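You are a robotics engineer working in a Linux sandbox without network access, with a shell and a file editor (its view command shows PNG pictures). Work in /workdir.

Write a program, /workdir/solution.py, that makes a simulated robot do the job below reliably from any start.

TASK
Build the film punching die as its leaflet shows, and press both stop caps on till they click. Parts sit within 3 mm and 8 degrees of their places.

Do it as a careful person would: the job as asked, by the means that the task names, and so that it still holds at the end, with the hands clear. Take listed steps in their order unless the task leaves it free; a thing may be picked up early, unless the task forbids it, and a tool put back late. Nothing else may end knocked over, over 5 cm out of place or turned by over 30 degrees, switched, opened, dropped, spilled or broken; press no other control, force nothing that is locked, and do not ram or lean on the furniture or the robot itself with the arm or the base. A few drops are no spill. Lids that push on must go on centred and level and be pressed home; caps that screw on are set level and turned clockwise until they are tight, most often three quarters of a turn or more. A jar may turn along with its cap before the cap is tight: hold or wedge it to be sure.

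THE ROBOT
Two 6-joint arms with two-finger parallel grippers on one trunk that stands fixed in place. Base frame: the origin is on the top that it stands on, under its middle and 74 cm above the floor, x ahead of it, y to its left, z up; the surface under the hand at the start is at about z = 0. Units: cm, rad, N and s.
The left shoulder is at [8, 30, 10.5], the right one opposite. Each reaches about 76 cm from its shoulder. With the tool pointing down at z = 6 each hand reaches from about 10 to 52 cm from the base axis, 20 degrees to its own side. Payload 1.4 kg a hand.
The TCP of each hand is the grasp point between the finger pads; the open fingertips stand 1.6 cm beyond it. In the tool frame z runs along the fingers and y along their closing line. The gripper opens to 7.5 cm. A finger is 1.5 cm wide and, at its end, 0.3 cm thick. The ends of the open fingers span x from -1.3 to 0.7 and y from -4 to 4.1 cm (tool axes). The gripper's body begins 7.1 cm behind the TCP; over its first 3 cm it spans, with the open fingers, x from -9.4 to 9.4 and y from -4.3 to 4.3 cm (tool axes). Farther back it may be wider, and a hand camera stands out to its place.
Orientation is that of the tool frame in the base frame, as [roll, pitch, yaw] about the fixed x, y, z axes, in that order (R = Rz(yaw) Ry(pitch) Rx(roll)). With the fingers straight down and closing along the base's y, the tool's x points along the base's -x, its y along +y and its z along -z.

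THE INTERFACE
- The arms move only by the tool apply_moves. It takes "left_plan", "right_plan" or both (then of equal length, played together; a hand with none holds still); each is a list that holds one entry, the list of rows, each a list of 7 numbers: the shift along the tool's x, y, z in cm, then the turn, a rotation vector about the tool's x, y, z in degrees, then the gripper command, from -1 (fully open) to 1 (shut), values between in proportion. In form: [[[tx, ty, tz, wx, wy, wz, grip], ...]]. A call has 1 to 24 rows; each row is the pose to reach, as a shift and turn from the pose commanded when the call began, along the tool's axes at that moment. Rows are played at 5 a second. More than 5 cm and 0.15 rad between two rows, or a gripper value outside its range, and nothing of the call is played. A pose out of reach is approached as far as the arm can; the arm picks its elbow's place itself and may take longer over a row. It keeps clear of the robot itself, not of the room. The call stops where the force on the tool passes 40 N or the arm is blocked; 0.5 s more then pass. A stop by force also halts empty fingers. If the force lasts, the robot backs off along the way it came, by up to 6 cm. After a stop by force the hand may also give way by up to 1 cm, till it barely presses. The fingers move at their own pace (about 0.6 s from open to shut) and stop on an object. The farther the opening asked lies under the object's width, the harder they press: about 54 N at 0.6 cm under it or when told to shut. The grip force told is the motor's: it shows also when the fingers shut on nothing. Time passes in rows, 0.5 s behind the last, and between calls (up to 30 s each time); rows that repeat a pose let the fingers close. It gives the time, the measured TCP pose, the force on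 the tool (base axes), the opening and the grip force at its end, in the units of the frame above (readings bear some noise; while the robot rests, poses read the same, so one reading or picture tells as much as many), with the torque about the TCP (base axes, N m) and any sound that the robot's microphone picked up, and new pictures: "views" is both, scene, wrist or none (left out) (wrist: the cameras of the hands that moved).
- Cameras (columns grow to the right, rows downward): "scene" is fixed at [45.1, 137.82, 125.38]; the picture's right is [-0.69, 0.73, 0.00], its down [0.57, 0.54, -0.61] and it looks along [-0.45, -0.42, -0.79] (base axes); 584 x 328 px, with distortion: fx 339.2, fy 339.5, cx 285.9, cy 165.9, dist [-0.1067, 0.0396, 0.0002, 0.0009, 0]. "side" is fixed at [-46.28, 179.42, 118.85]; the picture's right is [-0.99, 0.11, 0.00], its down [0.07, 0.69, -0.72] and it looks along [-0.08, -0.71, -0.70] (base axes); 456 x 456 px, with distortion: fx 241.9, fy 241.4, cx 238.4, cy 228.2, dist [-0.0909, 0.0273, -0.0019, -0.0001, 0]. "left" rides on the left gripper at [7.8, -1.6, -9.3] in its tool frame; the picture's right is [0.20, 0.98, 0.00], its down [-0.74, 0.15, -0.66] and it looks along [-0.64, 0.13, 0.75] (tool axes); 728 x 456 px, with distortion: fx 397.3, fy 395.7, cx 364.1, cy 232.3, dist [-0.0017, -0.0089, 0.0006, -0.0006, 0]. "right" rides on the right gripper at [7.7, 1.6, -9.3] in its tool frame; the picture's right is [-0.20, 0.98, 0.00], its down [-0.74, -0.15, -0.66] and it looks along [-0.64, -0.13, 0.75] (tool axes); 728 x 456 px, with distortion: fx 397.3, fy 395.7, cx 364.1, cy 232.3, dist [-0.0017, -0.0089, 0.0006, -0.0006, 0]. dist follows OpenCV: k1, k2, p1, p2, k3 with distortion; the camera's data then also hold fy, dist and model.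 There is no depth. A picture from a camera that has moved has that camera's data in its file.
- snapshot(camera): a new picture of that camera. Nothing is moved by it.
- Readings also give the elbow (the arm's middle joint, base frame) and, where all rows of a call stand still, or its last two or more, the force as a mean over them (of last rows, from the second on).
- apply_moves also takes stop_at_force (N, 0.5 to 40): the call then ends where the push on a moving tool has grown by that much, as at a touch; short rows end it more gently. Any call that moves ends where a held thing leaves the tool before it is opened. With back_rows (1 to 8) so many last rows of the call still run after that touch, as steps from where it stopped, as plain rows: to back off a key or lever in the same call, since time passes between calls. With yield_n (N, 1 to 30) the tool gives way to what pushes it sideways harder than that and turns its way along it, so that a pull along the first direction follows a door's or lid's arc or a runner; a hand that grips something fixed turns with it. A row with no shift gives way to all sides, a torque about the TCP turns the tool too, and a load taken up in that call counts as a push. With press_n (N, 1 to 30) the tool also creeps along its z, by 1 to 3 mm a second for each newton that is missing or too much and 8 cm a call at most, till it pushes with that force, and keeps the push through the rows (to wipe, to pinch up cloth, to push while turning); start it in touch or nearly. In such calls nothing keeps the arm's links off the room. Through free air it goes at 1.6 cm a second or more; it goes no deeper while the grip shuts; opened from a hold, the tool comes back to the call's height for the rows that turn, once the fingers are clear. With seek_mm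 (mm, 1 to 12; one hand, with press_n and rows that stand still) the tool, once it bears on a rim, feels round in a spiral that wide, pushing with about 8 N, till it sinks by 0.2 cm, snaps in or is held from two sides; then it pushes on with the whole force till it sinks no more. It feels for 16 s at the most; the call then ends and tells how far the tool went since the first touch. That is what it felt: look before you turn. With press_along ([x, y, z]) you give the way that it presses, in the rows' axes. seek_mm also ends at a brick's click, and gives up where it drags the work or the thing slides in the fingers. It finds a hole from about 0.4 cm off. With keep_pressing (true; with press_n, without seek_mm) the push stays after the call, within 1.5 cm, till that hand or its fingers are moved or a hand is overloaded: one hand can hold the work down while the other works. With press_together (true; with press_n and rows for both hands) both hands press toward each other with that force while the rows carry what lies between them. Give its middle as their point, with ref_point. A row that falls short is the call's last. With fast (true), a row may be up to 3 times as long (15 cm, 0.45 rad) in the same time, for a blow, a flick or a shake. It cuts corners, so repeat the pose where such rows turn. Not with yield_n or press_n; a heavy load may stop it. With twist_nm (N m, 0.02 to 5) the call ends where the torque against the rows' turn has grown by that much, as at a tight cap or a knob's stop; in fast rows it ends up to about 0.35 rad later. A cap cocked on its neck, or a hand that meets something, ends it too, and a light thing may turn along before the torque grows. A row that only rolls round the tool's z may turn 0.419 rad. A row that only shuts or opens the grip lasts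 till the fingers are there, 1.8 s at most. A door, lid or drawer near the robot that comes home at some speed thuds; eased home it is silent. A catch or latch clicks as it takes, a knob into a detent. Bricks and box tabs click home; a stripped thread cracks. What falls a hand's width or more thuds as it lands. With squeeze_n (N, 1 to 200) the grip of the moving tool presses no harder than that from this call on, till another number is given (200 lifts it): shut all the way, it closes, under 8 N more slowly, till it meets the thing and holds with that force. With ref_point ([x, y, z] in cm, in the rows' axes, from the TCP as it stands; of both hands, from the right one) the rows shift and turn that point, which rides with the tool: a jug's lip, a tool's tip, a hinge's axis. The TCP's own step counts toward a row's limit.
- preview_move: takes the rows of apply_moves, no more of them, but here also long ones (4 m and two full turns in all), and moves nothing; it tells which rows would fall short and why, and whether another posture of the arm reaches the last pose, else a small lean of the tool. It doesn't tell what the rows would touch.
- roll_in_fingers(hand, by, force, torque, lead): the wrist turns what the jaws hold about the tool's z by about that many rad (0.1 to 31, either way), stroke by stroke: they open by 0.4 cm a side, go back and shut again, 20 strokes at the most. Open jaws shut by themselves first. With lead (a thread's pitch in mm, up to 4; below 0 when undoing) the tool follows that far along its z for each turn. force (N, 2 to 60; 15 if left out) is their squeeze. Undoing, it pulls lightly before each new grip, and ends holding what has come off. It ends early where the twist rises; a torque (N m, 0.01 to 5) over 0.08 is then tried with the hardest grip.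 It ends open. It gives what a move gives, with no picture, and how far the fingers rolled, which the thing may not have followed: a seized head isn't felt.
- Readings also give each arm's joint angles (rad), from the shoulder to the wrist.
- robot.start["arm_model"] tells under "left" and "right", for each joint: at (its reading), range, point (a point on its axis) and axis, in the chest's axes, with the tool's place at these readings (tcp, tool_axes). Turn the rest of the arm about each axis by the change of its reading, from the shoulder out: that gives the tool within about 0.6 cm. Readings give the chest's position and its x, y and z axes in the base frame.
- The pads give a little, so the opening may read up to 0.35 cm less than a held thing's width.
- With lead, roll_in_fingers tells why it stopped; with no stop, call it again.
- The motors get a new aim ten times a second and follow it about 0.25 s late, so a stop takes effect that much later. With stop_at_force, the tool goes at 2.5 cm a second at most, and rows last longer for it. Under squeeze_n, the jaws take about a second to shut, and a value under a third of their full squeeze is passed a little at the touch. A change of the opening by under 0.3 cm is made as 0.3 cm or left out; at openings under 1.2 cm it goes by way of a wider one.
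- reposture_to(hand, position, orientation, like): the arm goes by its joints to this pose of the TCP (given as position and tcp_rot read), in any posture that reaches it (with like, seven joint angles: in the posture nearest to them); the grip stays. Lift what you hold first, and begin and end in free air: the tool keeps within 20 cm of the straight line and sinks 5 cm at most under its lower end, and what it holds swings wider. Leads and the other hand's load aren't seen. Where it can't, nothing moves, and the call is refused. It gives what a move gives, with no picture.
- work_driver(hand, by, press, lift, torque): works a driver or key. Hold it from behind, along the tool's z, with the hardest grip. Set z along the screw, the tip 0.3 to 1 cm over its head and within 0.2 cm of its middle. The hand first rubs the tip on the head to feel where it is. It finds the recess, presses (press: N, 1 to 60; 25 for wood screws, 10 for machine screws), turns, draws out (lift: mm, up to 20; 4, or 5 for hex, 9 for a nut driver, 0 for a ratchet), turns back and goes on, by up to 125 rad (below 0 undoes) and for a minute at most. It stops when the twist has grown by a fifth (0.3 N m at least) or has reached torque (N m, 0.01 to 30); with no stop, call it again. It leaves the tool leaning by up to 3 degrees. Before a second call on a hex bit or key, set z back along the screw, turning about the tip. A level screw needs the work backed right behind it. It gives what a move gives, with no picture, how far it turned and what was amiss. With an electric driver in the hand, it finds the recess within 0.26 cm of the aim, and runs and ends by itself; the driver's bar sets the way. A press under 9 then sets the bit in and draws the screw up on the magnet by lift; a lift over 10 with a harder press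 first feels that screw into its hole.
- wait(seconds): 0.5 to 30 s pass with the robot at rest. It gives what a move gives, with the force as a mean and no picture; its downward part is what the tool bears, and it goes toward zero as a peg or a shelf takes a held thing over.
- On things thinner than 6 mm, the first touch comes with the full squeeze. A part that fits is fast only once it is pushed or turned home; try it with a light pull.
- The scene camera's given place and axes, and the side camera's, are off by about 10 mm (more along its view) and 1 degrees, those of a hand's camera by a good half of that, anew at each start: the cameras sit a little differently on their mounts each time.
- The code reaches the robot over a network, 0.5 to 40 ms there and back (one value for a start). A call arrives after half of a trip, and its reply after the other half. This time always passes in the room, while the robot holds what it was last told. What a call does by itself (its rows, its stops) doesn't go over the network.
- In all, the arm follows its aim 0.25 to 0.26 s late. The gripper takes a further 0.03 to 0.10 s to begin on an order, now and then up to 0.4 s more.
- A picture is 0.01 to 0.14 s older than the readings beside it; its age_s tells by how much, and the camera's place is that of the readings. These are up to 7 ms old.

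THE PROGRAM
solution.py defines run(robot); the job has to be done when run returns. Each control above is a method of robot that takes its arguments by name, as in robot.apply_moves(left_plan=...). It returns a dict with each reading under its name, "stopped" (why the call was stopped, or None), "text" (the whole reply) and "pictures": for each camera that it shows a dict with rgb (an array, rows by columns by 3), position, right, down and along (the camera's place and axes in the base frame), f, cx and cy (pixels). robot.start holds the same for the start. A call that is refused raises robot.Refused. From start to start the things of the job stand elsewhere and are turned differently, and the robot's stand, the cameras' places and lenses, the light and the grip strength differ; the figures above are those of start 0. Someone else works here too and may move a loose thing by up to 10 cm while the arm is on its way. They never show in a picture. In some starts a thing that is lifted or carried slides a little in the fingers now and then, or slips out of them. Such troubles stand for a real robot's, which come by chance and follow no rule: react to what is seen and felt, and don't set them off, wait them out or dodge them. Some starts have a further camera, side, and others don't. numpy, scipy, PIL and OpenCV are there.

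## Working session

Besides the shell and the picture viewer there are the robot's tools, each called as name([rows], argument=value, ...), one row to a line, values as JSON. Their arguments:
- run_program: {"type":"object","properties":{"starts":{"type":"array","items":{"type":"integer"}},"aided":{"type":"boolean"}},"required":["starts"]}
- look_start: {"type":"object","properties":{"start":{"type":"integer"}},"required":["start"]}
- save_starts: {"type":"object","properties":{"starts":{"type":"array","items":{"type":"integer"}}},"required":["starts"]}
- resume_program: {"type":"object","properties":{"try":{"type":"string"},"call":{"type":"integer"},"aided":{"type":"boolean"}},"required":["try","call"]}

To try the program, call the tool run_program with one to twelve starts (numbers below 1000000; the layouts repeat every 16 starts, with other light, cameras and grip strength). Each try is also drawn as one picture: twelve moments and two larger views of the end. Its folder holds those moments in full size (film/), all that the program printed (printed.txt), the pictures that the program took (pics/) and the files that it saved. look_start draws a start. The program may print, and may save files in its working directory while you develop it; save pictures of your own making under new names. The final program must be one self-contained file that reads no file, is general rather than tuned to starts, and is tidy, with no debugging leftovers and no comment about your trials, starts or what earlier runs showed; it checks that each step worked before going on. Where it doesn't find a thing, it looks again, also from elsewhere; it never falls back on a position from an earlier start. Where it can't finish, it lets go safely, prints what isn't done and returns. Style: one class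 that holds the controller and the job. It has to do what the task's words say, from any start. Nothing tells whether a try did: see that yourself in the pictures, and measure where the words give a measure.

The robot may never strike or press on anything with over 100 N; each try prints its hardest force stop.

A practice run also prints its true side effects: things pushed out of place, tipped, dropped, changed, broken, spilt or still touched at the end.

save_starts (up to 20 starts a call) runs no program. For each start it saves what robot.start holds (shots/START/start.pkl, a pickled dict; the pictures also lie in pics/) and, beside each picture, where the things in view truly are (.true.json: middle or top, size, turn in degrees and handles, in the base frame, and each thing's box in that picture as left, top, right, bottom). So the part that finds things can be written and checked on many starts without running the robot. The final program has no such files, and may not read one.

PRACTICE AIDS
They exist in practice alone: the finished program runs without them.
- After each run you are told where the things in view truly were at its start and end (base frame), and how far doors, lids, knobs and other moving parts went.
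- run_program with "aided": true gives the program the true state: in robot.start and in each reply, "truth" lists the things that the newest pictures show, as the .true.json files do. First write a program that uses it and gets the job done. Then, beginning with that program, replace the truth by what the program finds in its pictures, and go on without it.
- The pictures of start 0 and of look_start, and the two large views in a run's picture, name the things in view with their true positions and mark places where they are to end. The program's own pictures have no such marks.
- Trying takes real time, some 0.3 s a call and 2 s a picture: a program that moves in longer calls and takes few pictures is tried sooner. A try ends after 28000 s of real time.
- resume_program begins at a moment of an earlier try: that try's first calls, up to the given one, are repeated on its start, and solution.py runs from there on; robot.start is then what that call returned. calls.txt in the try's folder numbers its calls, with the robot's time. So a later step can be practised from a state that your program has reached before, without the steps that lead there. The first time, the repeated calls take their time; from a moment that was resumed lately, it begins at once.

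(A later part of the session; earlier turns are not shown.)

```bash
cd /workdir && ls -la . src runs && wc -l src/*.py && cat build.py
```

```text
.:
total 1276
drwxr-xr-x  9 agent agent    4096 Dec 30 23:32 .
drwxr-xr-x 22 root  root     4096 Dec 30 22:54 ..
drwxr-xr-x  2 agent agent    4096 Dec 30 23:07 __pycache__
-rw-r--r--  1 agent agent    2972 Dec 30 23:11 ba.py
-rw-r--r--  1 agent agent     925 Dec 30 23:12 ba2.py
-rw-r--r--  1 agent agent     934 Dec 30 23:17 ba3.py
-rw-r--r--  1 agent agent     131 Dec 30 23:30 build.py
-rw-r--r--  1 agent agent    1993 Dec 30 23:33 cal.py
-rw-r--r--  1 agent agent    2351 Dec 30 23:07 dev.py
-rw-r--r--  1 agent agent    3819 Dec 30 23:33 dv.py
-rw-r--r--  1 agent agent    4464 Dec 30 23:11 edge.py
-rw-r--r--  1 agent agent    1235 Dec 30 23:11 g1.pkl
-rw-r--r--  1 agent agent    1255 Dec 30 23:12 g2.pkl
-rw-r--r--  1 agent agent    2104 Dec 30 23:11 geom.py
-rw-r--r--  1 agent agent    1858 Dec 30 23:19 kfit.py
-rw-r--r--  1 agent agent    2519 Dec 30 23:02 kin.py
-rw-r--r--  1 agent agent   42055 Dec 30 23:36 lib.py
-rw-r--r--  1 agent agent     632 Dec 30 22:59 mont.py
drwxr-xr-x  2 agent agent    4096 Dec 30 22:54 pics
-rw-r--r--  1 agent agent 1077949 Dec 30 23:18 poses9.pkl
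drwxr-xr-x 35 agent agent    4096 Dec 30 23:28 runs
drwxr-xr-x 18 agent agent    4096 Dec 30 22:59 shots
-rw-r--r--  1 agent agent     482 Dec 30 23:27 solution.py
drwxr-xr-x  2 agent agent    4096 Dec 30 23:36 src
drwxr-xr-x  3 agent agent    4096 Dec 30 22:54 start0
-rw-r--r--  1 agent agent    1239 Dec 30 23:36 t.py
-rw-r--r--  1 agent agent     415 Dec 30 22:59 tools_list.py
-rw-r--r--  1 agent agent   60133 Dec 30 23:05 truth.pkl
drwxr-xr-x  2 agent agent    4096 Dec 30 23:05 v
-rw-r--r--  1 agent agent     946 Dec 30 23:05 vis.py

runs:
total 140
drwxr-xr-x 35 agent agent 4096 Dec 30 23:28 .
drwxr-xr-x  9 agent agent 4096 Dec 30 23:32 ..
drwxr-xr-x  4 agent agent 4096 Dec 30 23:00 002_start0
drwxr-xr-x  3 agent agent 4096 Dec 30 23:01 003_start9
drwxr-xr-x  4 agent agent 4096 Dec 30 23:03 004_start9
drwxr-xr-x  4 agent agent 4096 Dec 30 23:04 005_start0
drwxr-xr-x  4 agent agent 4096 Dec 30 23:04 005_start1
drwxr-xr-x  4 agent agent 4096 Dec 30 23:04 005_start2
drwxr-xr-x  4 agent agent 4096 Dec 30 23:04 005_start3
drwxr-xr-x  4 agent agent 4096 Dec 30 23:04 005_start4
drwxr-xr-x  4 agent agent 4096 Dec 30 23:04 005_start5
drwxr-xr-x  4 agent agent 4096 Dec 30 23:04 005_start6
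drwxr-xr-x  4 agent agent 4096 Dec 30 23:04 005_start7
drwxr-xr-x  4 agent agent 4096 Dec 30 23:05 006_start10
drwxr-xr-x  4 agent agent 4096 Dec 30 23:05 006_start11
drwxr-xr-x  4 agent agent 4096 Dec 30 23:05 006_start12
drwxr-xr-x  4 agent agent 4096 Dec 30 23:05 006_start13
drwxr-xr-x  4 agent agent 4096 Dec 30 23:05 006_start14
drwxr-xr-x  4 agent agent 4096 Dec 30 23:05 006_start15
drwxr-xr-x  4 agent agent 4096 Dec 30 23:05 006_start8
drwxr-xr-x  4 agent agent 4096 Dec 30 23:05 006_start9
drwxr-xr-x  4 agent agent 4096 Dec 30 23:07 007_start0
drwxr-xr-x  4 agent agent 4096 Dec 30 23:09 008_start0
drwxr-xr-x  4 agent agent 4096 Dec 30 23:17 009_start3
drwxr-xr-x  4 agent agent 4096 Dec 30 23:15 009_start5
drwxr-xr-x  4 agent agent 4096 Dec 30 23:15 009_start9
drwxr-xr-x  4 agent agent 4096 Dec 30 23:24 010_start0
drwxr-xr-x  4 agent agent 4096 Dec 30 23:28 011_start0
drwxr-xr-x  4 agent agent 4096 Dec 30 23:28 011_start1
drwxr-xr-x  4 agent agent 4096 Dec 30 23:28 011_start2
drwxr-xr-x  4 agent agent 4096 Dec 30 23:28 011_start3
drwxr-xr-x  4 agent agent 4096 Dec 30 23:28 011_start4
drwxr-xr-x  4 agent agent 4096 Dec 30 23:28 011_start5
drwxr-xr-x  4 agent agent 4096 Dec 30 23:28 011_start6
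drwxr-xr-x  4 agent agent 4096 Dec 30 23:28 011_start7

src:
total 60
drwxr-xr-x 2 agent agent  4096 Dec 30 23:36 .
drwxr-xr-x 9 agent agent  4096 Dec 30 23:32 ..
-rw-r--r-- 1 agent agent  1774 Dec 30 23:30 a_head.py
-rw-r--r-- 1 agent agent  9162 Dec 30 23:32 b_shapes.py
-rw-r--r-- 1 agent agent 10406 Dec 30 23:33 c_vision.py
-rw-r--r-- 1 agent agent  7578 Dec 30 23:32 d_arm.py
-rw-r--r-- 1 agent agent 13135 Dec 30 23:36 e_control.py
   68 src/a_head.py
  235 src/b_shapes.py
  188 src/c_vision.py
  133 src/d_arm.py
  239 src/e_control.py
  863 total
import glob,sys
src=''.join(open(f).read() for f in sorted(glob.glob('/workdir/src/*.py')))
open('/workdir/lib.py','w').write(src)
```

```bash
cd /workdir && cat src/a_head.py src/b_shapes.py
```

```text
"""Builds the film punching die: dowels, die plate, guide plate, punches, springs, top plate, caps.

All measuring is done with the hand cameras, by fitting the edges of part models to the pictures.
The same fits calibrate the arms, whose readings are some degrees off. Units: cm, rad, N.
"""
from types import SimpleNamespace as Bag

import cv2
import numpy as np
from scipy.optimize import least_squares
from scipy.spatial import ConvexHull
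from scipy.spatial.transform import Rotation

HANDS = ("left", "right")
UP = np.array([0.0, 0.0, 1.0])
DEG = np.pi / 180


# ---------------------------------------------------------------- frames

def frame(turn=(0, 0, 0), place=(0, 0, 0)):
    """A 4 x 4 pose from a rotation vector or matrix and a position."""
    pose = np.eye(4)
    turn = np.asarray(turn, float)
    pose[:3, :3] = turn if turn.ndim == 2 else cv2.Rodrigues(turn)[0]
    pose[:3, 3] = place
    return pose


def flat(x, y, yaw=0.0, z=0.0):
    return frame((0, 0, yaw), (x, y, z))


def shift(x=0.0, y=0.0, z=0.0):
    return frame(place=(x, y, z))


def inv(pose):
    out = np.zeros_like(pose)
    out[..., :3, :3] = np.swapaxes(pose[..., :3, :3], -1, -2)
    out[..., :3, 3:] = -out[..., :3, :3] @ pose[..., :3, 3:]
    out[..., 3, 3] = 1
    return out


def carry(pose, points):
    return np.asarray(points) @ pose[:3, :3].T + pose[:3, 3]


def twist(pose):
    """Position and rotation vector of one pose or of many."""
    return np.concatenate([pose[..., :3, 3], Rotation.from_matrix(pose[..., :3, :3]).as_rotvec()], -1)


def untwist(x):
    return frame(x[3:], x[:3])


def yaw_of(pose):
    return np.arctan2(pose[1, 0], pose[0, 0])


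def norm(v):
    return np.linalg.norm(v, axis=-1)


def unit(v):
    return v / (norm(v)[..., None] + 1e-12)


# ---------------------------------------------------------------- shapes
# A shape has sharp edges (sample points and directions), rods (upright cylinders, whose outline
# depends on the eye) and convex solids (half-spaces) that hide things and stand in the way.

def new_shape():
    return Bag(points=np.zeros((0, 3)), ways=np.zeros((0, 3)), rods=[], solids=[], corners=np.zeros((0, 3)))


def add_line(shape, a, b, gap=0.3):
    a, b = np.array(a, float), np.array(b, float)
    count = max(3, int(norm(b - a) / gap))
    along = np.arange(1, count + 1)[:, None] / (count + 1)
    shape.points = np.vstack([shape.points, a + along * (b - a)])
    shape.ways = np.vstack([shape.ways, np.tile(unit(b - a), (count, 1))])


def oblong(x, y, length, width):
    return np.array([(x + a * length / 2, y + b * width / 2) for a, b in ((-1, -1), (1, -1), (1, 1), (-1, 1))])


def circle(x, y, radius, count=16):
    angle = np.arange(count) * 2 * np.pi / count
    return np.c_[x + radius * np.cos(angle), y + radius * np.sin(angle)]


def add_outline(shape, outline, z, gap=0.25):
    for a, b in zip(outline, np.roll(outline, -1, 0)):
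        add_line(shape, (*a, z), (*b, z), gap)


def add_ring(shape, x, y, radius, z, count=16):
    ring = circle(0, 0, 1, count)
    shape.points = np.vstack([shape.points, np.c_[ring * radius + (x, y), np.full(count, z)]])
    shape.ways = np.vstack([shape.ways, np.c_[-ring[:, 1], ring[:, 0], np.zeros(count)]])


def add_solid(shape, corners):
    shape.solids.append(np.unique(ConvexHull(corners).equations.round(6), axis=0))
    shape.corners = np.vstack([shape.corners, corners])


def add_prism(shape, outline, low, high):
    add_solid(shape, np.array([(x, y, z) for x, y in outline for z in (low, high)]))


def add_block(shape, length, width, low, high, gap, foot=True, posts=False):
    outline = oblong(0, 0, length, width)
    add_prism(shape, outline, low, high)
    add_outline(shape, outline, high, gap)
    if foot:
        add_outline(shape, outline, low, gap * (1 if posts else 2))
    if posts:
        for x, y in outline:
            add_line(shape, (x, y, low), (x, y, high), gap)


def add_rod(shape, x, y, radius, low, high, gap=0.2):
    shape.rods.append((x, y, radius, np.linspace(low, high, max(3, int((high - low) / gap)) + 2)[1:-1]))
    add_prism(shape, circle(x, y, radius), low, high)


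BASE_TOP, PILLAR_TOP, PILLAR_Y, DOWEL_Y = 2.2, 8.5, 7.8, 5.0
RACK_TOP, RACK_DOWELS = 1.6, ((-2.6, 2.4), (-2.6, -2.4))
WINDOW_AT, SQUARE_AT, PILOT_AT = (1.95, -0.7), (-1.3, -0.2), (-3.3, 0.9)
PUNCH_TALL, SHANK = 3.3, 1.7


def base_shape():
    shape = new_shape()
    add_block(shape, 8.4, 19.2, 0.6, BASE_TOP, 0.45, foot=False)
    add_prism(shape, oblong(0, 0, 9.0, 19.8), 0, 0.6)
    for side in (-1, 1):
        add_rod(shape, 0, side * PILLAR_Y, 0.6, BASE_TOP, PILLAR_TOP - 0.15, 0.45)
        add_ring(shape, 0, side * PILLAR_Y, 0.45, PILLAR_TOP)
        add_ring(shape, 0, side * DOWEL_Y, 0.42, BASE_TOP, 20)
        for x in (-3.2, 3.2):
            add_ring(shape, x, side * 8.4, 0.35, BASE_TOP + 0.03, 12)
    return shape


def rack_shape():
    shape = new_shape()
    add_block(shape, 8.8, 13.2, 0, RACK_TOP, 0.45)
    add_outline(shape, oblong(2.4, 4.2, 2.27, 2.66), RACK_TOP)
    add_outline(shape, oblong(2.4, -0.4, 1.16, 1.16), RACK_TOP)
    add_ring(shape, 2.4, -4.4, 0.375, RACK_TOP, 12)
    for y in (-5.6, 5.6):
        add_ring(shape, -3.4, y, 0.35, RACK_TOP + 0.03, 12)
    return shape


def plate_shape(thick):
    shape = new_shape()
    add_block(shape, 12.0, 5.6, 0, thick, 0.4)
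    for x in (-DOWEL_Y, DOWEL_Y):
        add_ring(shape, x, 0, 0.43, thick)
    add_outline(shape, oblong(*WINDOW_AT, 2.56, 2.18), thick)
    add_outline(shape, oblong(*SQUARE_AT, 1.06, 1.06), thick, 0.2)
    add_ring(shape, *PILOT_AT, 0.32, thick, 12)
    return shape


def top_plate_shape():
    shape = new_shape()
    add_block(shape, 18.4, 4.8, 0, 1.2, 0.45)
    for x in (-PILLAR_Y, PILLAR_Y):
        add_ring(shape, x, 0, 0.64, 1.2, 24)
    return shape


def dowel_shape():
    shape = new_shape()
    add_rod(shape, 0, 0, 0.4, 0.12, 3.88)
    add_ring(shape, 0, 0, 0.28, 4.0)
    add_ring(shape, 0, 0, 0.4, 0.12)
    return shape


def block_punch_shape(length, width):
    shape = new_shape()
    add_block(shape, length, width, SHANK, PUNCH_TALL, 0.18, posts=True)
    add_block(shape, length - 0.5, width - 0.5, 0, SHANK, 0.18, posts=True)
    return shape


def pilot_shape():
    shape = new_shape()
    add_rod(shape, 0, 0, 0.65, SHANK, PUNCH_TALL - 0.12)
    add_rod(shape, 0, 0, 0.3, 0, SHANK)
    add_ring(shape, 0, 0, 0.53, PUNCH_TALL, 24)
    add_ring(shape, 0, 0, 0.65, SHANK)
    add_ring(shape, 0, 0, 0.3, 0)
    return shape


def spring_shape():
    shape = new_shape()
    add_rod(shape, 0, 0, 1.02, 0.15, 3.6)
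    add_ring(shape, 0, 0, 1.05, 3.6, 24)
    add_ring(shape, 0, 0, 1.02, 0.15, 24)
    return shape


def cap_shape():
    shape = new_shape()
    add_rod(shape, 0, 0, 1.0, 0, 1.5)
    add_ring(shape, 0, 0, 0.75, 1.8, 20)
    add_ring(shape, 0, 0, 1.0, 1.5, 24)
    add_ring(shape, 0, 0, 1.0, 0, 24)
    return shape


TIP = 1.6
# Cuts through a finger: height over its tip, front x, back x, thickness.
FINGER = np.array([(0.0, 0.7, -0.8, 0.174), (2.674, 0.728, -3.1, 0.638), (6.0, 0.763, -6.2, 2.012), (8.7, 0.8, -9.4, 3.1)])


def hand_shape(opening, margin=0.08):
    """The gripper as something that hides things from its own camera, in the tool frame."""
    shape = new_shape()
    for side in (-1, 1):
        for cuts in (FINGER[:2], FINGER[1:]):
            add_solid(shape, np.array([(x, side * (opening / 2 + y), TIP - h + margin * (h == 0)) for h, front, back, thick in cuts
                                       for x in (front + margin, back - margin) for y in (-0.1 - margin, thick + margin)]))
    add_prism(shape, oblong(-4.2, 0, 10.6, 14), -10, -5.3)
    return shape


def finger_outline(opening):
    """The edges of the fingers that stand out against the background."""
    shape = new_shape()
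    for side in (-1, 1):
        pad = side * opening / 2
        outer = [(front, pad + side * thick, TIP - h) for h, front, _, thick in FINGER]
        add_line(shape, outer[0], outer[1], 0.15)
        add_line(shape, outer[1], outer[2], 0.25)
        add_line(shape, (0.7, pad, TIP + 0.018), (0.7, pad + side * 0.2, TIP + 0.018))
        if opening > 5:
            add_line(shape, (-1.134, pad, TIP - 0.3), (-3.839, pad + side * 0.017, TIP - 4))
            add_line(shape, (0.6, pad - side * 0.1, TIP), (-0.5, pad - side * 0.1, TIP), 0.2)
    return shape


def edge_samples(shape, eye):
    points, ways = [shape.points], [shape.ways]
    for x, y, radius, heights in shape.rods:
        toward = eye[:2] - (x, y)
        spread = np.arccos(min(1.0, radius / norm(toward)))
        for angle in np.arctan2(toward[1], toward[0]) + np.array([-spread, spread]):
            points.append(np.c_[np.tile((x + radius * np.cos(angle), y + radius * np.sin(angle)), (len(heights), 1)), heights])
            ways.append(np.tile(UP, (len(heights), 1)))
    return np.vstack(points), np.vstack(ways)


def hidden(shape, pose, eye, points):
    """Which of the points a shape hides from the eye."""
    back = inv(pose)
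    eye, rays = carry(back, eye), (points - eye) @ pose[:3, :3]
    out = np.zeros(len(points), bool)
    for planes in shape.solids:
        slope = rays @ planes[:, :3].T
        cross = -(planes[:, :3] @ eye + planes[:, 3] + 0.02) / np.where(np.abs(slope) < 1e-9, 1e-9, slope)
        enter = np.where(slope <= -1e-9, cross, 0).max(1)
        leave = np.where(slope > -1e-9, cross, 1).min(1)
        out |= np.maximum(enter, 0) < np.minimum(leave, 1)
    return out


def gap_to(shape, pose, points):
    """How far the points lie outside a shape (a little too little near its corners)."""
    local = carry(inv(pose), points)
    return np.min([(local @ planes[:, :3].T + planes[:, 3]).max(-1) for planes in shape.solids], 0)


def kind(shape, colour, top, outline, turns, tall=None):
    """What a thing looks like from above: its colour, the height and outline of its top, and in how
    many turns it looks alike (0: round)."""
    return Bag(shape=shape, colour=colour, top=top, outline=outline, turns=turns)


KINDS = {
    "base": kind(base_shape(), "pale", BASE_TOP, oblong(0, 0, 8.4, 19.2), 2),
    "rack": kind(rack_shape(), "pale", RACK_TOP, oblong(0, 0, 8.8, 13.2), 1),
    "dowel": kind(dowel_shape(), "pale", 4.0, circle(0, 0, 0.4), 0),
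    "die plate": kind(plate_shape(1.0), "dark", 1.0, oblong(0, 0, 12, 5.6), 1),
    "guide plate": kind(plate_shape(0.8), "yellow", 0.8, oblong(0, 0, 12, 5.6), 1),
    "pilot punch": kind(pilot_shape(), "pale", PUNCH_TALL, circle(0, 0, 0.65), 0),
    "square punch": kind(block_punch_shape(1.5, 1.5), "pale", PUNCH_TALL, oblong(0, 0, 1.5, 1.5), 4),
    "window punch": kind(block_punch_shape(3.0, 2.6), "pale", PUNCH_TALL, oblong(0, 0, 3.0, 2.6), 2),
    "spring": kind(spring_shape(), "yellow", 3.6, circle(0, 0, 1.05), 0),
    "top plate": kind(top_plate_shape(), "red", 1.2, oblong(0, 0, 18.4, 4.8), 2),
    "cap": kind(cap_shape(), "dark", 1.6, circle(0, 0, 1.0), 0),
}
```

```bash
cd /workdir && cat src/c_vision.py src/d_arm.py
```

```text
# ---------------------------------------------------------------- fitting edges

PEAKS = 4


def new_view(picture):
    """A picture without its lens distortion."""
    lens = np.array([(picture["f"], 0, picture["cx"]), (0, picture.get("fy", picture["f"]), picture["cy"]), (0, 0, 1)])
    maps = cv2.initUndistortRectifyMap(lens, np.array(picture.get("dist", np.zeros(5)), float), None, lens, picture["rgb"].shape[1::-1], cv2.CV_32FC1)
    axes = Rotation.from_matrix(np.array([picture["right"], picture["down"], picture["along"]]).T).as_matrix()
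    return Bag(rgb=cv2.remap(picture["rgb"].astype(np.float32), *maps, cv2.INTER_CUBIC, borderMode=cv2.BORDER_REPLICATE), lens=lens,
               given=frame(axes, picture["position"]))


def project(view, camera, points):
    """Pixels of points, and whether they are in the picture."""
    local = (points - camera[:3, 3]) @ camera[:3, :3] @ view.lens.T
    pixels = local[..., :2] / np.maximum(local[..., 2:], 1e-3)
    return pixels, (local[..., 2] > 1) & (pixels > 4).all(-1) & (pixels < np.array(view.rgb.shape[1::-1]) - 5).all(-1)


def sample(image, pixels, how=cv2.INTER_LINEAR):
    return cv2.remap(image, pixels.astype(np.float32), None, how, borderMode=cv2.BORDER_REPLICATE)


def in_sight(view, camera, points, blockers):
    seen = project(view, camera, points)[1]
    for shape, pose in blockers:
        if seen.any():
            seen[seen] = ~hidden(shape, pose, camera[:3, 3], points[seen])
    return seen


def edge_profiles(view, camera, movers, blockers, origin, reach):
    """For each edge sample in sight: how a twist about origin shifts it across its edge, and the
    places and strengths of the picture's clearest edges along that line."""
    points, ways = [], []
    for shape, pose in movers:
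        local = edge_samples(shape, carry(inv(pose), camera[:3, 3]))
        points.append(carry(pose, local[0]))
        ways.append(local[1] @ pose[:3, :3].T)
    points, ways = np.vstack(points), np.vstack(ways)
    seen = in_sight(view, camera, points, blockers + movers)
    points, ways = points[seen], ways[seen]
    steps = np.arange(-2 * reach - 4, 2 * reach + 5) * 0.5
    if not len(points):
        return np.zeros((0, 6)), np.zeros((0, PEAKS)), np.zeros((0, PEAKS))
    pixels = project(view, camera, points)[0]
    slopes = np.stack([(project(view, camera, points + 0.01 * axis)[0] - pixels) / 0.01 for axis in np.eye(3)], -1)
    along = unit((slopes @ ways[:, :, None])[..., 0])
    across = np.c_[-along[:, 1], along[:, 0]]
    pull = (across[:, None] @ slopes)[:, 0]
    jacobian = np.c_[pull @ origin[:3, :3], np.cross(points - origin[:3, 3], pull) @ origin[:3, :3]]
    colour = sum(sample(view.rgb, (pixels + k * along)[:, None] + steps[:, None] * across[:, None], cv2.INTER_CUBIC) for k in (-1, 0, 1)) / 3
    slope = norm(colour[:, 4:] - colour[:, :-4] + colour[:, 3:-1] - colour[:, 1:-3]) / 3
    before, here, after = slope[:, :-2], slope[:, 1:-1], slope[:, 2:]
    contrast = here / (0.02 * norm(colour[:, 3:-3]) + 2.5)
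    strength = np.where((here >= before) & (here > after), np.clip(np.log(contrast + 1e-3) / 2 + 0.25, 0, 1), 0)
    place = steps[3:-3] + 0.25 * np.clip((before - after) / np.minimum(before - 2 * here + after, -1e-6), -1, 1)
    best = np.argsort(-strength, 1)[:, :PEAKS]
    return jacobian, np.take_along_axis(place, best, 1), np.take_along_axis(strength, best, 1)


def fit(sights, origin, spread, seed=0):
    """Moves shapes together till their edges lie on those of the pictures.

    sights are (view, camera pose, movers, blockers), the last two lists of (shape, pose); spread is how far
    the movers may be off (six standard deviations about origin). Gives the move, the twist x that it
    is, its information matrix, the count of edge samples and the share of them that found an edge.
    """
    random = np.random.default_rng(seed)
    prior = np.diag(1 / np.square(spread))
    x = np.zeros(6)

    def measure(reach):
        move = origin @ untwist(x) @ inv(origin)
        rows = [edge_profiles(view, camera, [(shape, move @ pose) for shape, pose in movers], blockers, move @ origin, reach)
                for view, camera, movers, blockers in sights]
        return [np.vstack(part) for part in zip(*rows)]

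    def settle(starts, widths):
        """Runs all starts downhill at once on the edges found, and gives the best."""
        pairs = (jacobian[:, :, None] * jacobian[:, None]).reshape(-1, 36)
        for width in widths:
            miss = place - (starts @ jacobian.T)[..., None]
            match = strength * np.exp(-0.5 * np.square(miss / width))
            weight = match / (match.sum(-1, keepdims=True) + 0.15) / max(0.5, width) ** 2
            info = (weight.sum(-1) @ pairs).reshape(-1, 6, 6)
            slope = (weight * miss).sum(-1) @ jacobian - (x + starts) @ prior
            starts = starts + np.linalg.solve(info + prior, slope[..., None])[..., 0]
        match = np.sqrt(strength) * np.exp(-0.5 * np.square((place - (starts @ jacobian.T)[..., None]) / 0.7))
        best = (match.max(-1).sum(-1) - 0.5 * np.square((x + starts) / spread).sum(-1)).argmax()
        return starts[best], info[best], np.minimum(1.4 * match[best].max(-1), 1).mean()

    failed = Bag(move=np.eye(4), x=np.zeros(6), info=np.zeros((6, 6)), count=0, share=0.0)
    jacobian = measure(2)[0]
    if len(jacobian) < 12:
        return failed
    scale = np.clip(np.sqrt(np.mean(np.square(jacobian * spread).sum(1))), 1, 25)
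    for scale in (scale, max(1, scale / 3), 0):
        jacobian, place, strength = measure(int(2.5 * scale) + 4)
        if len(jacobian) < 12:
            return failed
        starts = np.zeros((60 if scale else 1, 6))
        if scale:
            cover = np.linalg.inv(prior + jacobian.T @ jacobian / (len(jacobian) * (1.5 * scale) ** 2))
            starts[1:] = random.standard_normal((len(starts) - 1, 6)) @ np.linalg.cholesky(cover).T
        step, info, share = settle(starts, np.geomspace(max(1.0, 0.45 * scale), 0.7, 7))
        x = x + step
    return Bag(move=origin @ untwist(x) @ inv(origin), x=x, info=info, count=len(place), share=share)


# ---------------------------------------------------------------- finding things by their colour

COLOURS = ("bench", "pale", "dark", "yellow", "red", "other")


def bench_colour(views):
    logs = np.log(np.concatenate([cv2.blur(view.rgb, (3, 3))[:200:4, ::4].reshape(-1, 3) for view in views]).clip(0) + 8)
    blue = (logs[:, 2] - logs[:, 0] > 0.25) & (logs[:, 2] - logs[:, 1] > 0.05)
    return np.median(logs[blue] if blue.any() else logs, 0)


def colour_labels(view, bench, blockers):
    """For each pixel 1 + its index in COLOURS, or 0 where the blockers (in the camera's frame) hide it."""
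    logs = np.log(np.maximum(cv2.GaussianBlur(view.rgb, (0, 0), 0.8), 0) + 8) - bench.astype(np.float32)
    red, green, blue = np.moveaxis(logs, -1, 0)
    warm, light = red - blue, logs.mean(-1)
    plain = (np.abs(warm) < 0.1) & (np.abs(light) < 0.6)
    light -= np.median(light[plain]) if plain.mean() > 0.05 else 0
    labels = np.select([red - green > 0.9, (warm > 1.1) & (green - blue > 0.55), (light < -1.1) | (light < -0.33) & (warm > 0.12),
                        (warm > 0.25) & (red - green > 0.08), (warm < 0.25) & (green - blue < 0.14)], [5, 4, 3, 2, 1], 6).astype(np.uint8)
    rows, columns = np.mgrid[0:labels.shape[0]:4, 0:labels.shape[1]:4] + 1.5
    rays = 13 * np.c_[columns.ravel(), rows.ravel(), np.ones(rows.size)] @ np.linalg.inv(view.lens).T
    mask = np.any([hidden(shape, pose, np.zeros(3), 1.3 * rays) for shape, pose in blockers], 0).reshape(rows.shape).astype(np.uint8)
    labels[cv2.resize(cv2.dilate(mask, None), labels.shape[::-1], interpolation=cv2.INTER_NEAREST) > 0] = 0
    return labels


def new_grid(low, high, cell):
    return Bag(low=np.array(low, float), cell=cell, size=tuple(int(n) for n in np.subtract(high, low) / cell))


def from_above(view, camera, image, grid, z):
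    """An image of a view laid onto a grid at height z (rows along y, columns along x)."""
    back = inv(camera)
    plane = np.array([(grid.cell, 0, grid.low[0]), (0, grid.cell, grid.low[1]), (0, 0, z), (0, 0, 1)])
    warp = view.lens @ back[:3] @ plane
    out = cv2.warpPerspective(image, warp, grid.size, flags=cv2.INTER_LINEAR | cv2.WARP_INVERSE_MAP)
    depth = warp[2, 0] * np.arange(grid.size[0]) + warp[2, 1] * np.arange(grid.size[1])[:, None] + warp[2, 2]
    out[(depth < 1) | (depth > 60)] = 0
    return out


def colour_map(sights, colour, grid, z):
    """From 1, where all views that see a cell show this colour, to -1; 0 where none sees it."""
    total = np.zeros(grid.size[::-1] + (2,), np.float32)
    for view, camera in sights:
        votes = np.stack([view.labels == COLOURS.index(colour) + 1, view.labels > 0], -1).astype(np.float32)
        total += from_above(view, camera, votes, grid, z)
    return (2 * total[..., 0] - total[..., 1]) / np.maximum(total[..., 1], 1)


def find_outline(chart, grid, outline, turns, most=4, least=0.9):
    """Where an outline covers a patch of a colour map and no more: (score up to 2, x, y, yaw), best first."""
    radius = norm(outline).max()
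    half = int((radius + 1) / grid.cell) + 1
    rim = cv2.getStructuringElement(cv2.MORPH_ELLIPSE, (2 * max(2, int(0.5 / grid.cell)) + 1,) * 2)
    span = np.pi / 2 if turns == 4 else np.pi
    yaws = np.linspace(0, span, int(span * min(radius / 0.2, 10)), endpoint=False) if turns else [0.0]
    best, angle = np.full(chart.shape, -2, np.float32), np.zeros(chart.shape)
    for yaw in yaws:
        inside = np.zeros((2 * half + 1,) * 2, np.uint8)
        corners = outline @ flat(0, 0, yaw)[:2, :2].T / grid.cell
        corners -= 0.4 * unit(corners)
        cv2.fillConvexPoly(inside, np.rint((corners + half) * 16).astype(np.int32), 1, shift=4)
        ring = cv2.dilate(inside, rim) - inside
        score = cv2.filter2D(chart, -1, inside / inside.sum() - ring / ring.sum(), borderType=cv2.BORDER_CONSTANT)
        angle[score > best] = yaw
        best = np.maximum(best, score)
    found = []
    while len(found) < most and best.max() > least:
        row, column = np.unravel_index(best.argmax(), best.shape)
        found.append((best[row, column], *(grid.low + grid.cell * np.array([column, row])), angle[row, column]))
        cv2.circle(best, (int(column), int(row)), int(0.8 * radius / grid.cell) + 2, -2, -1)
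    return found


# ---------------------------------------------------------------- arm model

JOINTS = [0, 1, 3, 4, 5, 6]
# An arm's errors: each joint's offset, its sag for each N m, and a twist of the hand on its flange.
USUAL_ERRORS = np.r_[np.zeros(6), np.array([0, 0.15, 0.15, 0.8, 0.8, 0]) * DEG, np.zeros(6)]
ERROR_SPREAD = np.r_[np.full(6, 2.5 * DEG), np.array([0.01, 0.15, 0.15, 0.5, 0.5, 0.01]) * DEG, np.full(3, 0.3), np.full(3, 0.3 * DEG)]
JOINT_PLAY = np.array([0.1, 0.1, 0.1, 0.15, 0.15, 0.15]) * DEG


def new_arm(start, hand):
    model, chest = start["arm_model"][hand], np.array(start["chest position"])
    axes = unit(np.array(model["axis"])[JOINTS])
    low, high = np.array(model["range"])[JOINTS].T
    tool = frame(Rotation.from_matrix(np.array(model["tool_axes"]).T).as_matrix(), np.array(model["tcp"]) + chest)
    return Bag(zero=np.array(model["at"])[JOINTS], low=low, high=high, axes=axes, points=np.array(model["point"])[JOINTS] + chest,
               crosses=np.cross(np.eye(3), axes[:, None]), tool=tool, errors=USUAL_ERRORS.copy())


def forward(arm, joints):
    """Tool pose, joint axes and points on them, for one set of joint angles or for many."""
    joints = np.asarray(joints, float)
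    turn = np.broadcast_to(np.eye(3), joints.shape[:-1] + (3, 3))
    place, axes, points = np.zeros(joints.shape[:-1] + (3,)), [], []
    for k in range(6):
        axes.append(turn @ arm.axes[k])
        points.append(turn @ arm.points[k] + place)
        angle = (joints[..., k] - arm.zero[k])[..., None, None]
        turn = turn @ (np.eye(3) + np.sin(angle) * arm.crosses[k] + (1 - np.cos(angle)) * arm.crosses[k] @ arm.crosses[k])
        place = points[-1] - turn @ arm.points[k]
    pose = np.zeros(joints.shape[:-1] + (4, 4))
    pose[..., :3, :3], pose[..., :3, 3], pose[..., 3, 3] = turn, place, 1
    return pose @ arm.tool, np.stack(axes, -2), np.stack(points, -2)


def inverse(arm, goal, joints=None, low=None, high=None):
    """Joint angles for one tool pose or for many, and how far each stays off (cm)."""
    low, high = (arm.low, arm.high) if low is None else (low, high)
    if joints is None:
        heading = np.arctan2(goal[..., 1, 3] - arm.points[0, 1], goal[..., 0, 3] - arm.points[0, 0])
        roll = (heading - np.arctan2(goal[..., 1, 1], goal[..., 0, 1]) + np.pi / 2 + np.pi) % (2 * np.pi) - np.pi
        joints = np.zeros(heading.shape + (6,)) + (0, 0.5, 1.6, 1.0, 1.57, 0)
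        joints[..., 0], joints[..., 5] = heading * arm.axes[0, 2], np.clip(-roll * np.sign(arm.axes[5, 2]), -2, 2)
    joints = np.zeros(goal.shape[:-2] + (6,)) + joints
    for _ in range(25):
        pose, axes, points = forward(arm, joints)
        turn = Rotation.from_matrix(goal[..., :3, :3] @ np.swapaxes(pose[..., :3, :3], -1, -2)).as_rotvec()
        miss = np.concatenate([goal[..., :3, 3] - pose[..., :3, 3], 20 * turn], -1)
        if norm(miss).max() < 1e-3:
            break
        slopes = np.concatenate([np.cross(axes, pose[..., None, :3, 3] - points), 20 * axes], -1)
        step = np.linalg.solve(slopes @ np.swapaxes(slopes, -1, -2) + np.eye(6), slopes @ miss[..., None])[..., 0]
        joints = np.clip(joints + step / np.maximum(1, np.abs(step).max(-1, keepdims=True) / 0.4), low, high)
    return joints, norm(miss)


def gravity(arm, joints):
    """About the torques (N m) that the arm's own weight puts on its joints."""
    pose, axes, points = forward(arm, joints)
    middles = (points[..., 1:5, :] + points[..., 2:, :]) / 2
    centres = np.concatenate([middles, (pose @ (-3.0, 0, -10, 1))[..., None, :3]], -2)
    weights = np.triu(np.ones((6, 6)))[:, 1:] * (14.7, 9.8, 4.4, 3.9, 7.8)
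    levers = weights @ centres - weights.sum(1)[:, None] * points
    return (np.cross(levers, -UP) * axes).sum(-1) / 100


def true_tool(arm, joints, errors=None, torques=None):
    """Where the tool is when the joints read so."""
    errors = arm.errors if errors is None else errors
    torques = gravity(arm, joints) if torques is None else torques
    return forward(arm, joints + errors[:6] + errors[6:12] * torques)[0] @ untwist(errors[12:])


def joints_for(arm, goal, joints=None):
    """What the joints must read for the tool to be at one pose or many, and how far it stays off."""
    bias = arm.errors[:6] + arm.errors[6:12] * gravity(arm, arm.zero if joints is None else joints)
    goal = goal @ inv(untwist(arm.errors[12:]))
    true, miss = inverse(arm, goal, None if joints is None else joints + bias, arm.low + bias - 0.02, arm.high + bias + 0.02)
    joints = true - arm.errors[:6] - arm.errors[6:12] * gravity(arm, true - bias)
    return joints, miss + 30 * np.maximum(0, np.maximum(arm.low - joints, joints - arm.high).max(-1))


def play_about(arm, joints, origin):
    """Covariance of the twist about origin that the joints' play causes."""
    _, axes, points = forward(arm, joints)
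    effect = np.c_[np.cross(axes, origin[:3, 3] - points) @ origin[:3, :3], axes @ origin[:3, :3]] * JOINT_PLAY[:, None]
    return effect.T @ effect + np.diag(np.square([0.02] * 3 + [0.03 * DEG] * 3))


def new_sighting(arm, view, camera, mark, pose, info):
    """A mark's pose as one picture shows it, with its weights."""
    cover = np.linalg.inv(info + np.diag(1 / np.square([3, 3, 3, 0.3, 0.3, 0.3]))) + play_about(arm, view.joints, pose)
    return Bag(hand=view.hand, joints=view.joints, torques=gravity(arm, view.joints), mark=mark, seen=inv(camera) @ pose,
               weights=np.linalg.inv(np.linalg.cholesky(cover)), miss=0.0)


def calibrate(arms, sightings):
    """Fits the arms' errors and the places of the marks (things that lie flat) to all sightings."""
    marks = list({id(s.mark): s.mark for s in sightings}.values())
    index = {id(mark): k for k, mark in enumerate(marks)}
    size = len(USUAL_ERRORS)
    groups = []
    for k, hand in enumerate(HANDS):
        own = [s for s in sightings if s.hand == hand]
        if own:
            groups.append(Bag(arm=arms[hand], own=own, span=slice(k * size, (k + 1) * size), marks=[index[id(s.mark)] for s in own],
                              **{name: np.array([getattr(s, name) for s in own]) for name in ("joints", "torques", "seen", "weights")}))

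    def misses(x):
        poses = np.array([flat(*place) for place in x[2 * size:].reshape(-1, 3)])
        seen = [true_tool(g.arm, g.joints, x[g.span], g.torques) @ g.arm.mount @ g.seen for g in groups]
        return np.vstack([(g.weights @ twist(inv(pose) @ poses[g.marks])[..., None])[..., 0] for g, pose in zip(groups, seen)])

    x = np.concatenate([arms[hand].errors for hand in HANDS] + [(*mark.pose[:2, 3], yaw_of(mark.pose)) for mark in marks])
    usual = np.r_[USUAL_ERRORS, USUAL_ERRORS, x[2 * size:]]
    prior = np.diag(1 / np.square(np.r_[ERROR_SPREAD, ERROR_SPREAD, np.full(3 * len(marks), 30.0)]))
    for _ in range(12):
        miss = misses(x)
        slopes = np.stack([(misses(x + 1e-5 * way) - miss).ravel() / 1e-5 for way in np.eye(len(x))], 1)
        scale = max(4.0, 1.5 * np.median(norm(miss)))
        weight = np.repeat(1 / (1 + np.square(norm(miss) / scale)), 6)
        normal = slopes.T @ (slopes * weight[:, None]) + prior
        step = np.linalg.solve(normal, prior @ (usual - x) - slopes.T @ (weight * miss.ravel()))
        x = x + step
        if step @ normal @ step < 0.5:
            break
    for sighting, miss in zip([s for g in groups for s in g.own], norm(misses(x))):
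        sighting.miss = miss
    for g in groups:
        g.arm.errors = x[g.span]
    for mark, place in zip(marks, x[2 * size:].reshape(-1, 3)):
        mark.pose = flat(*place)
```

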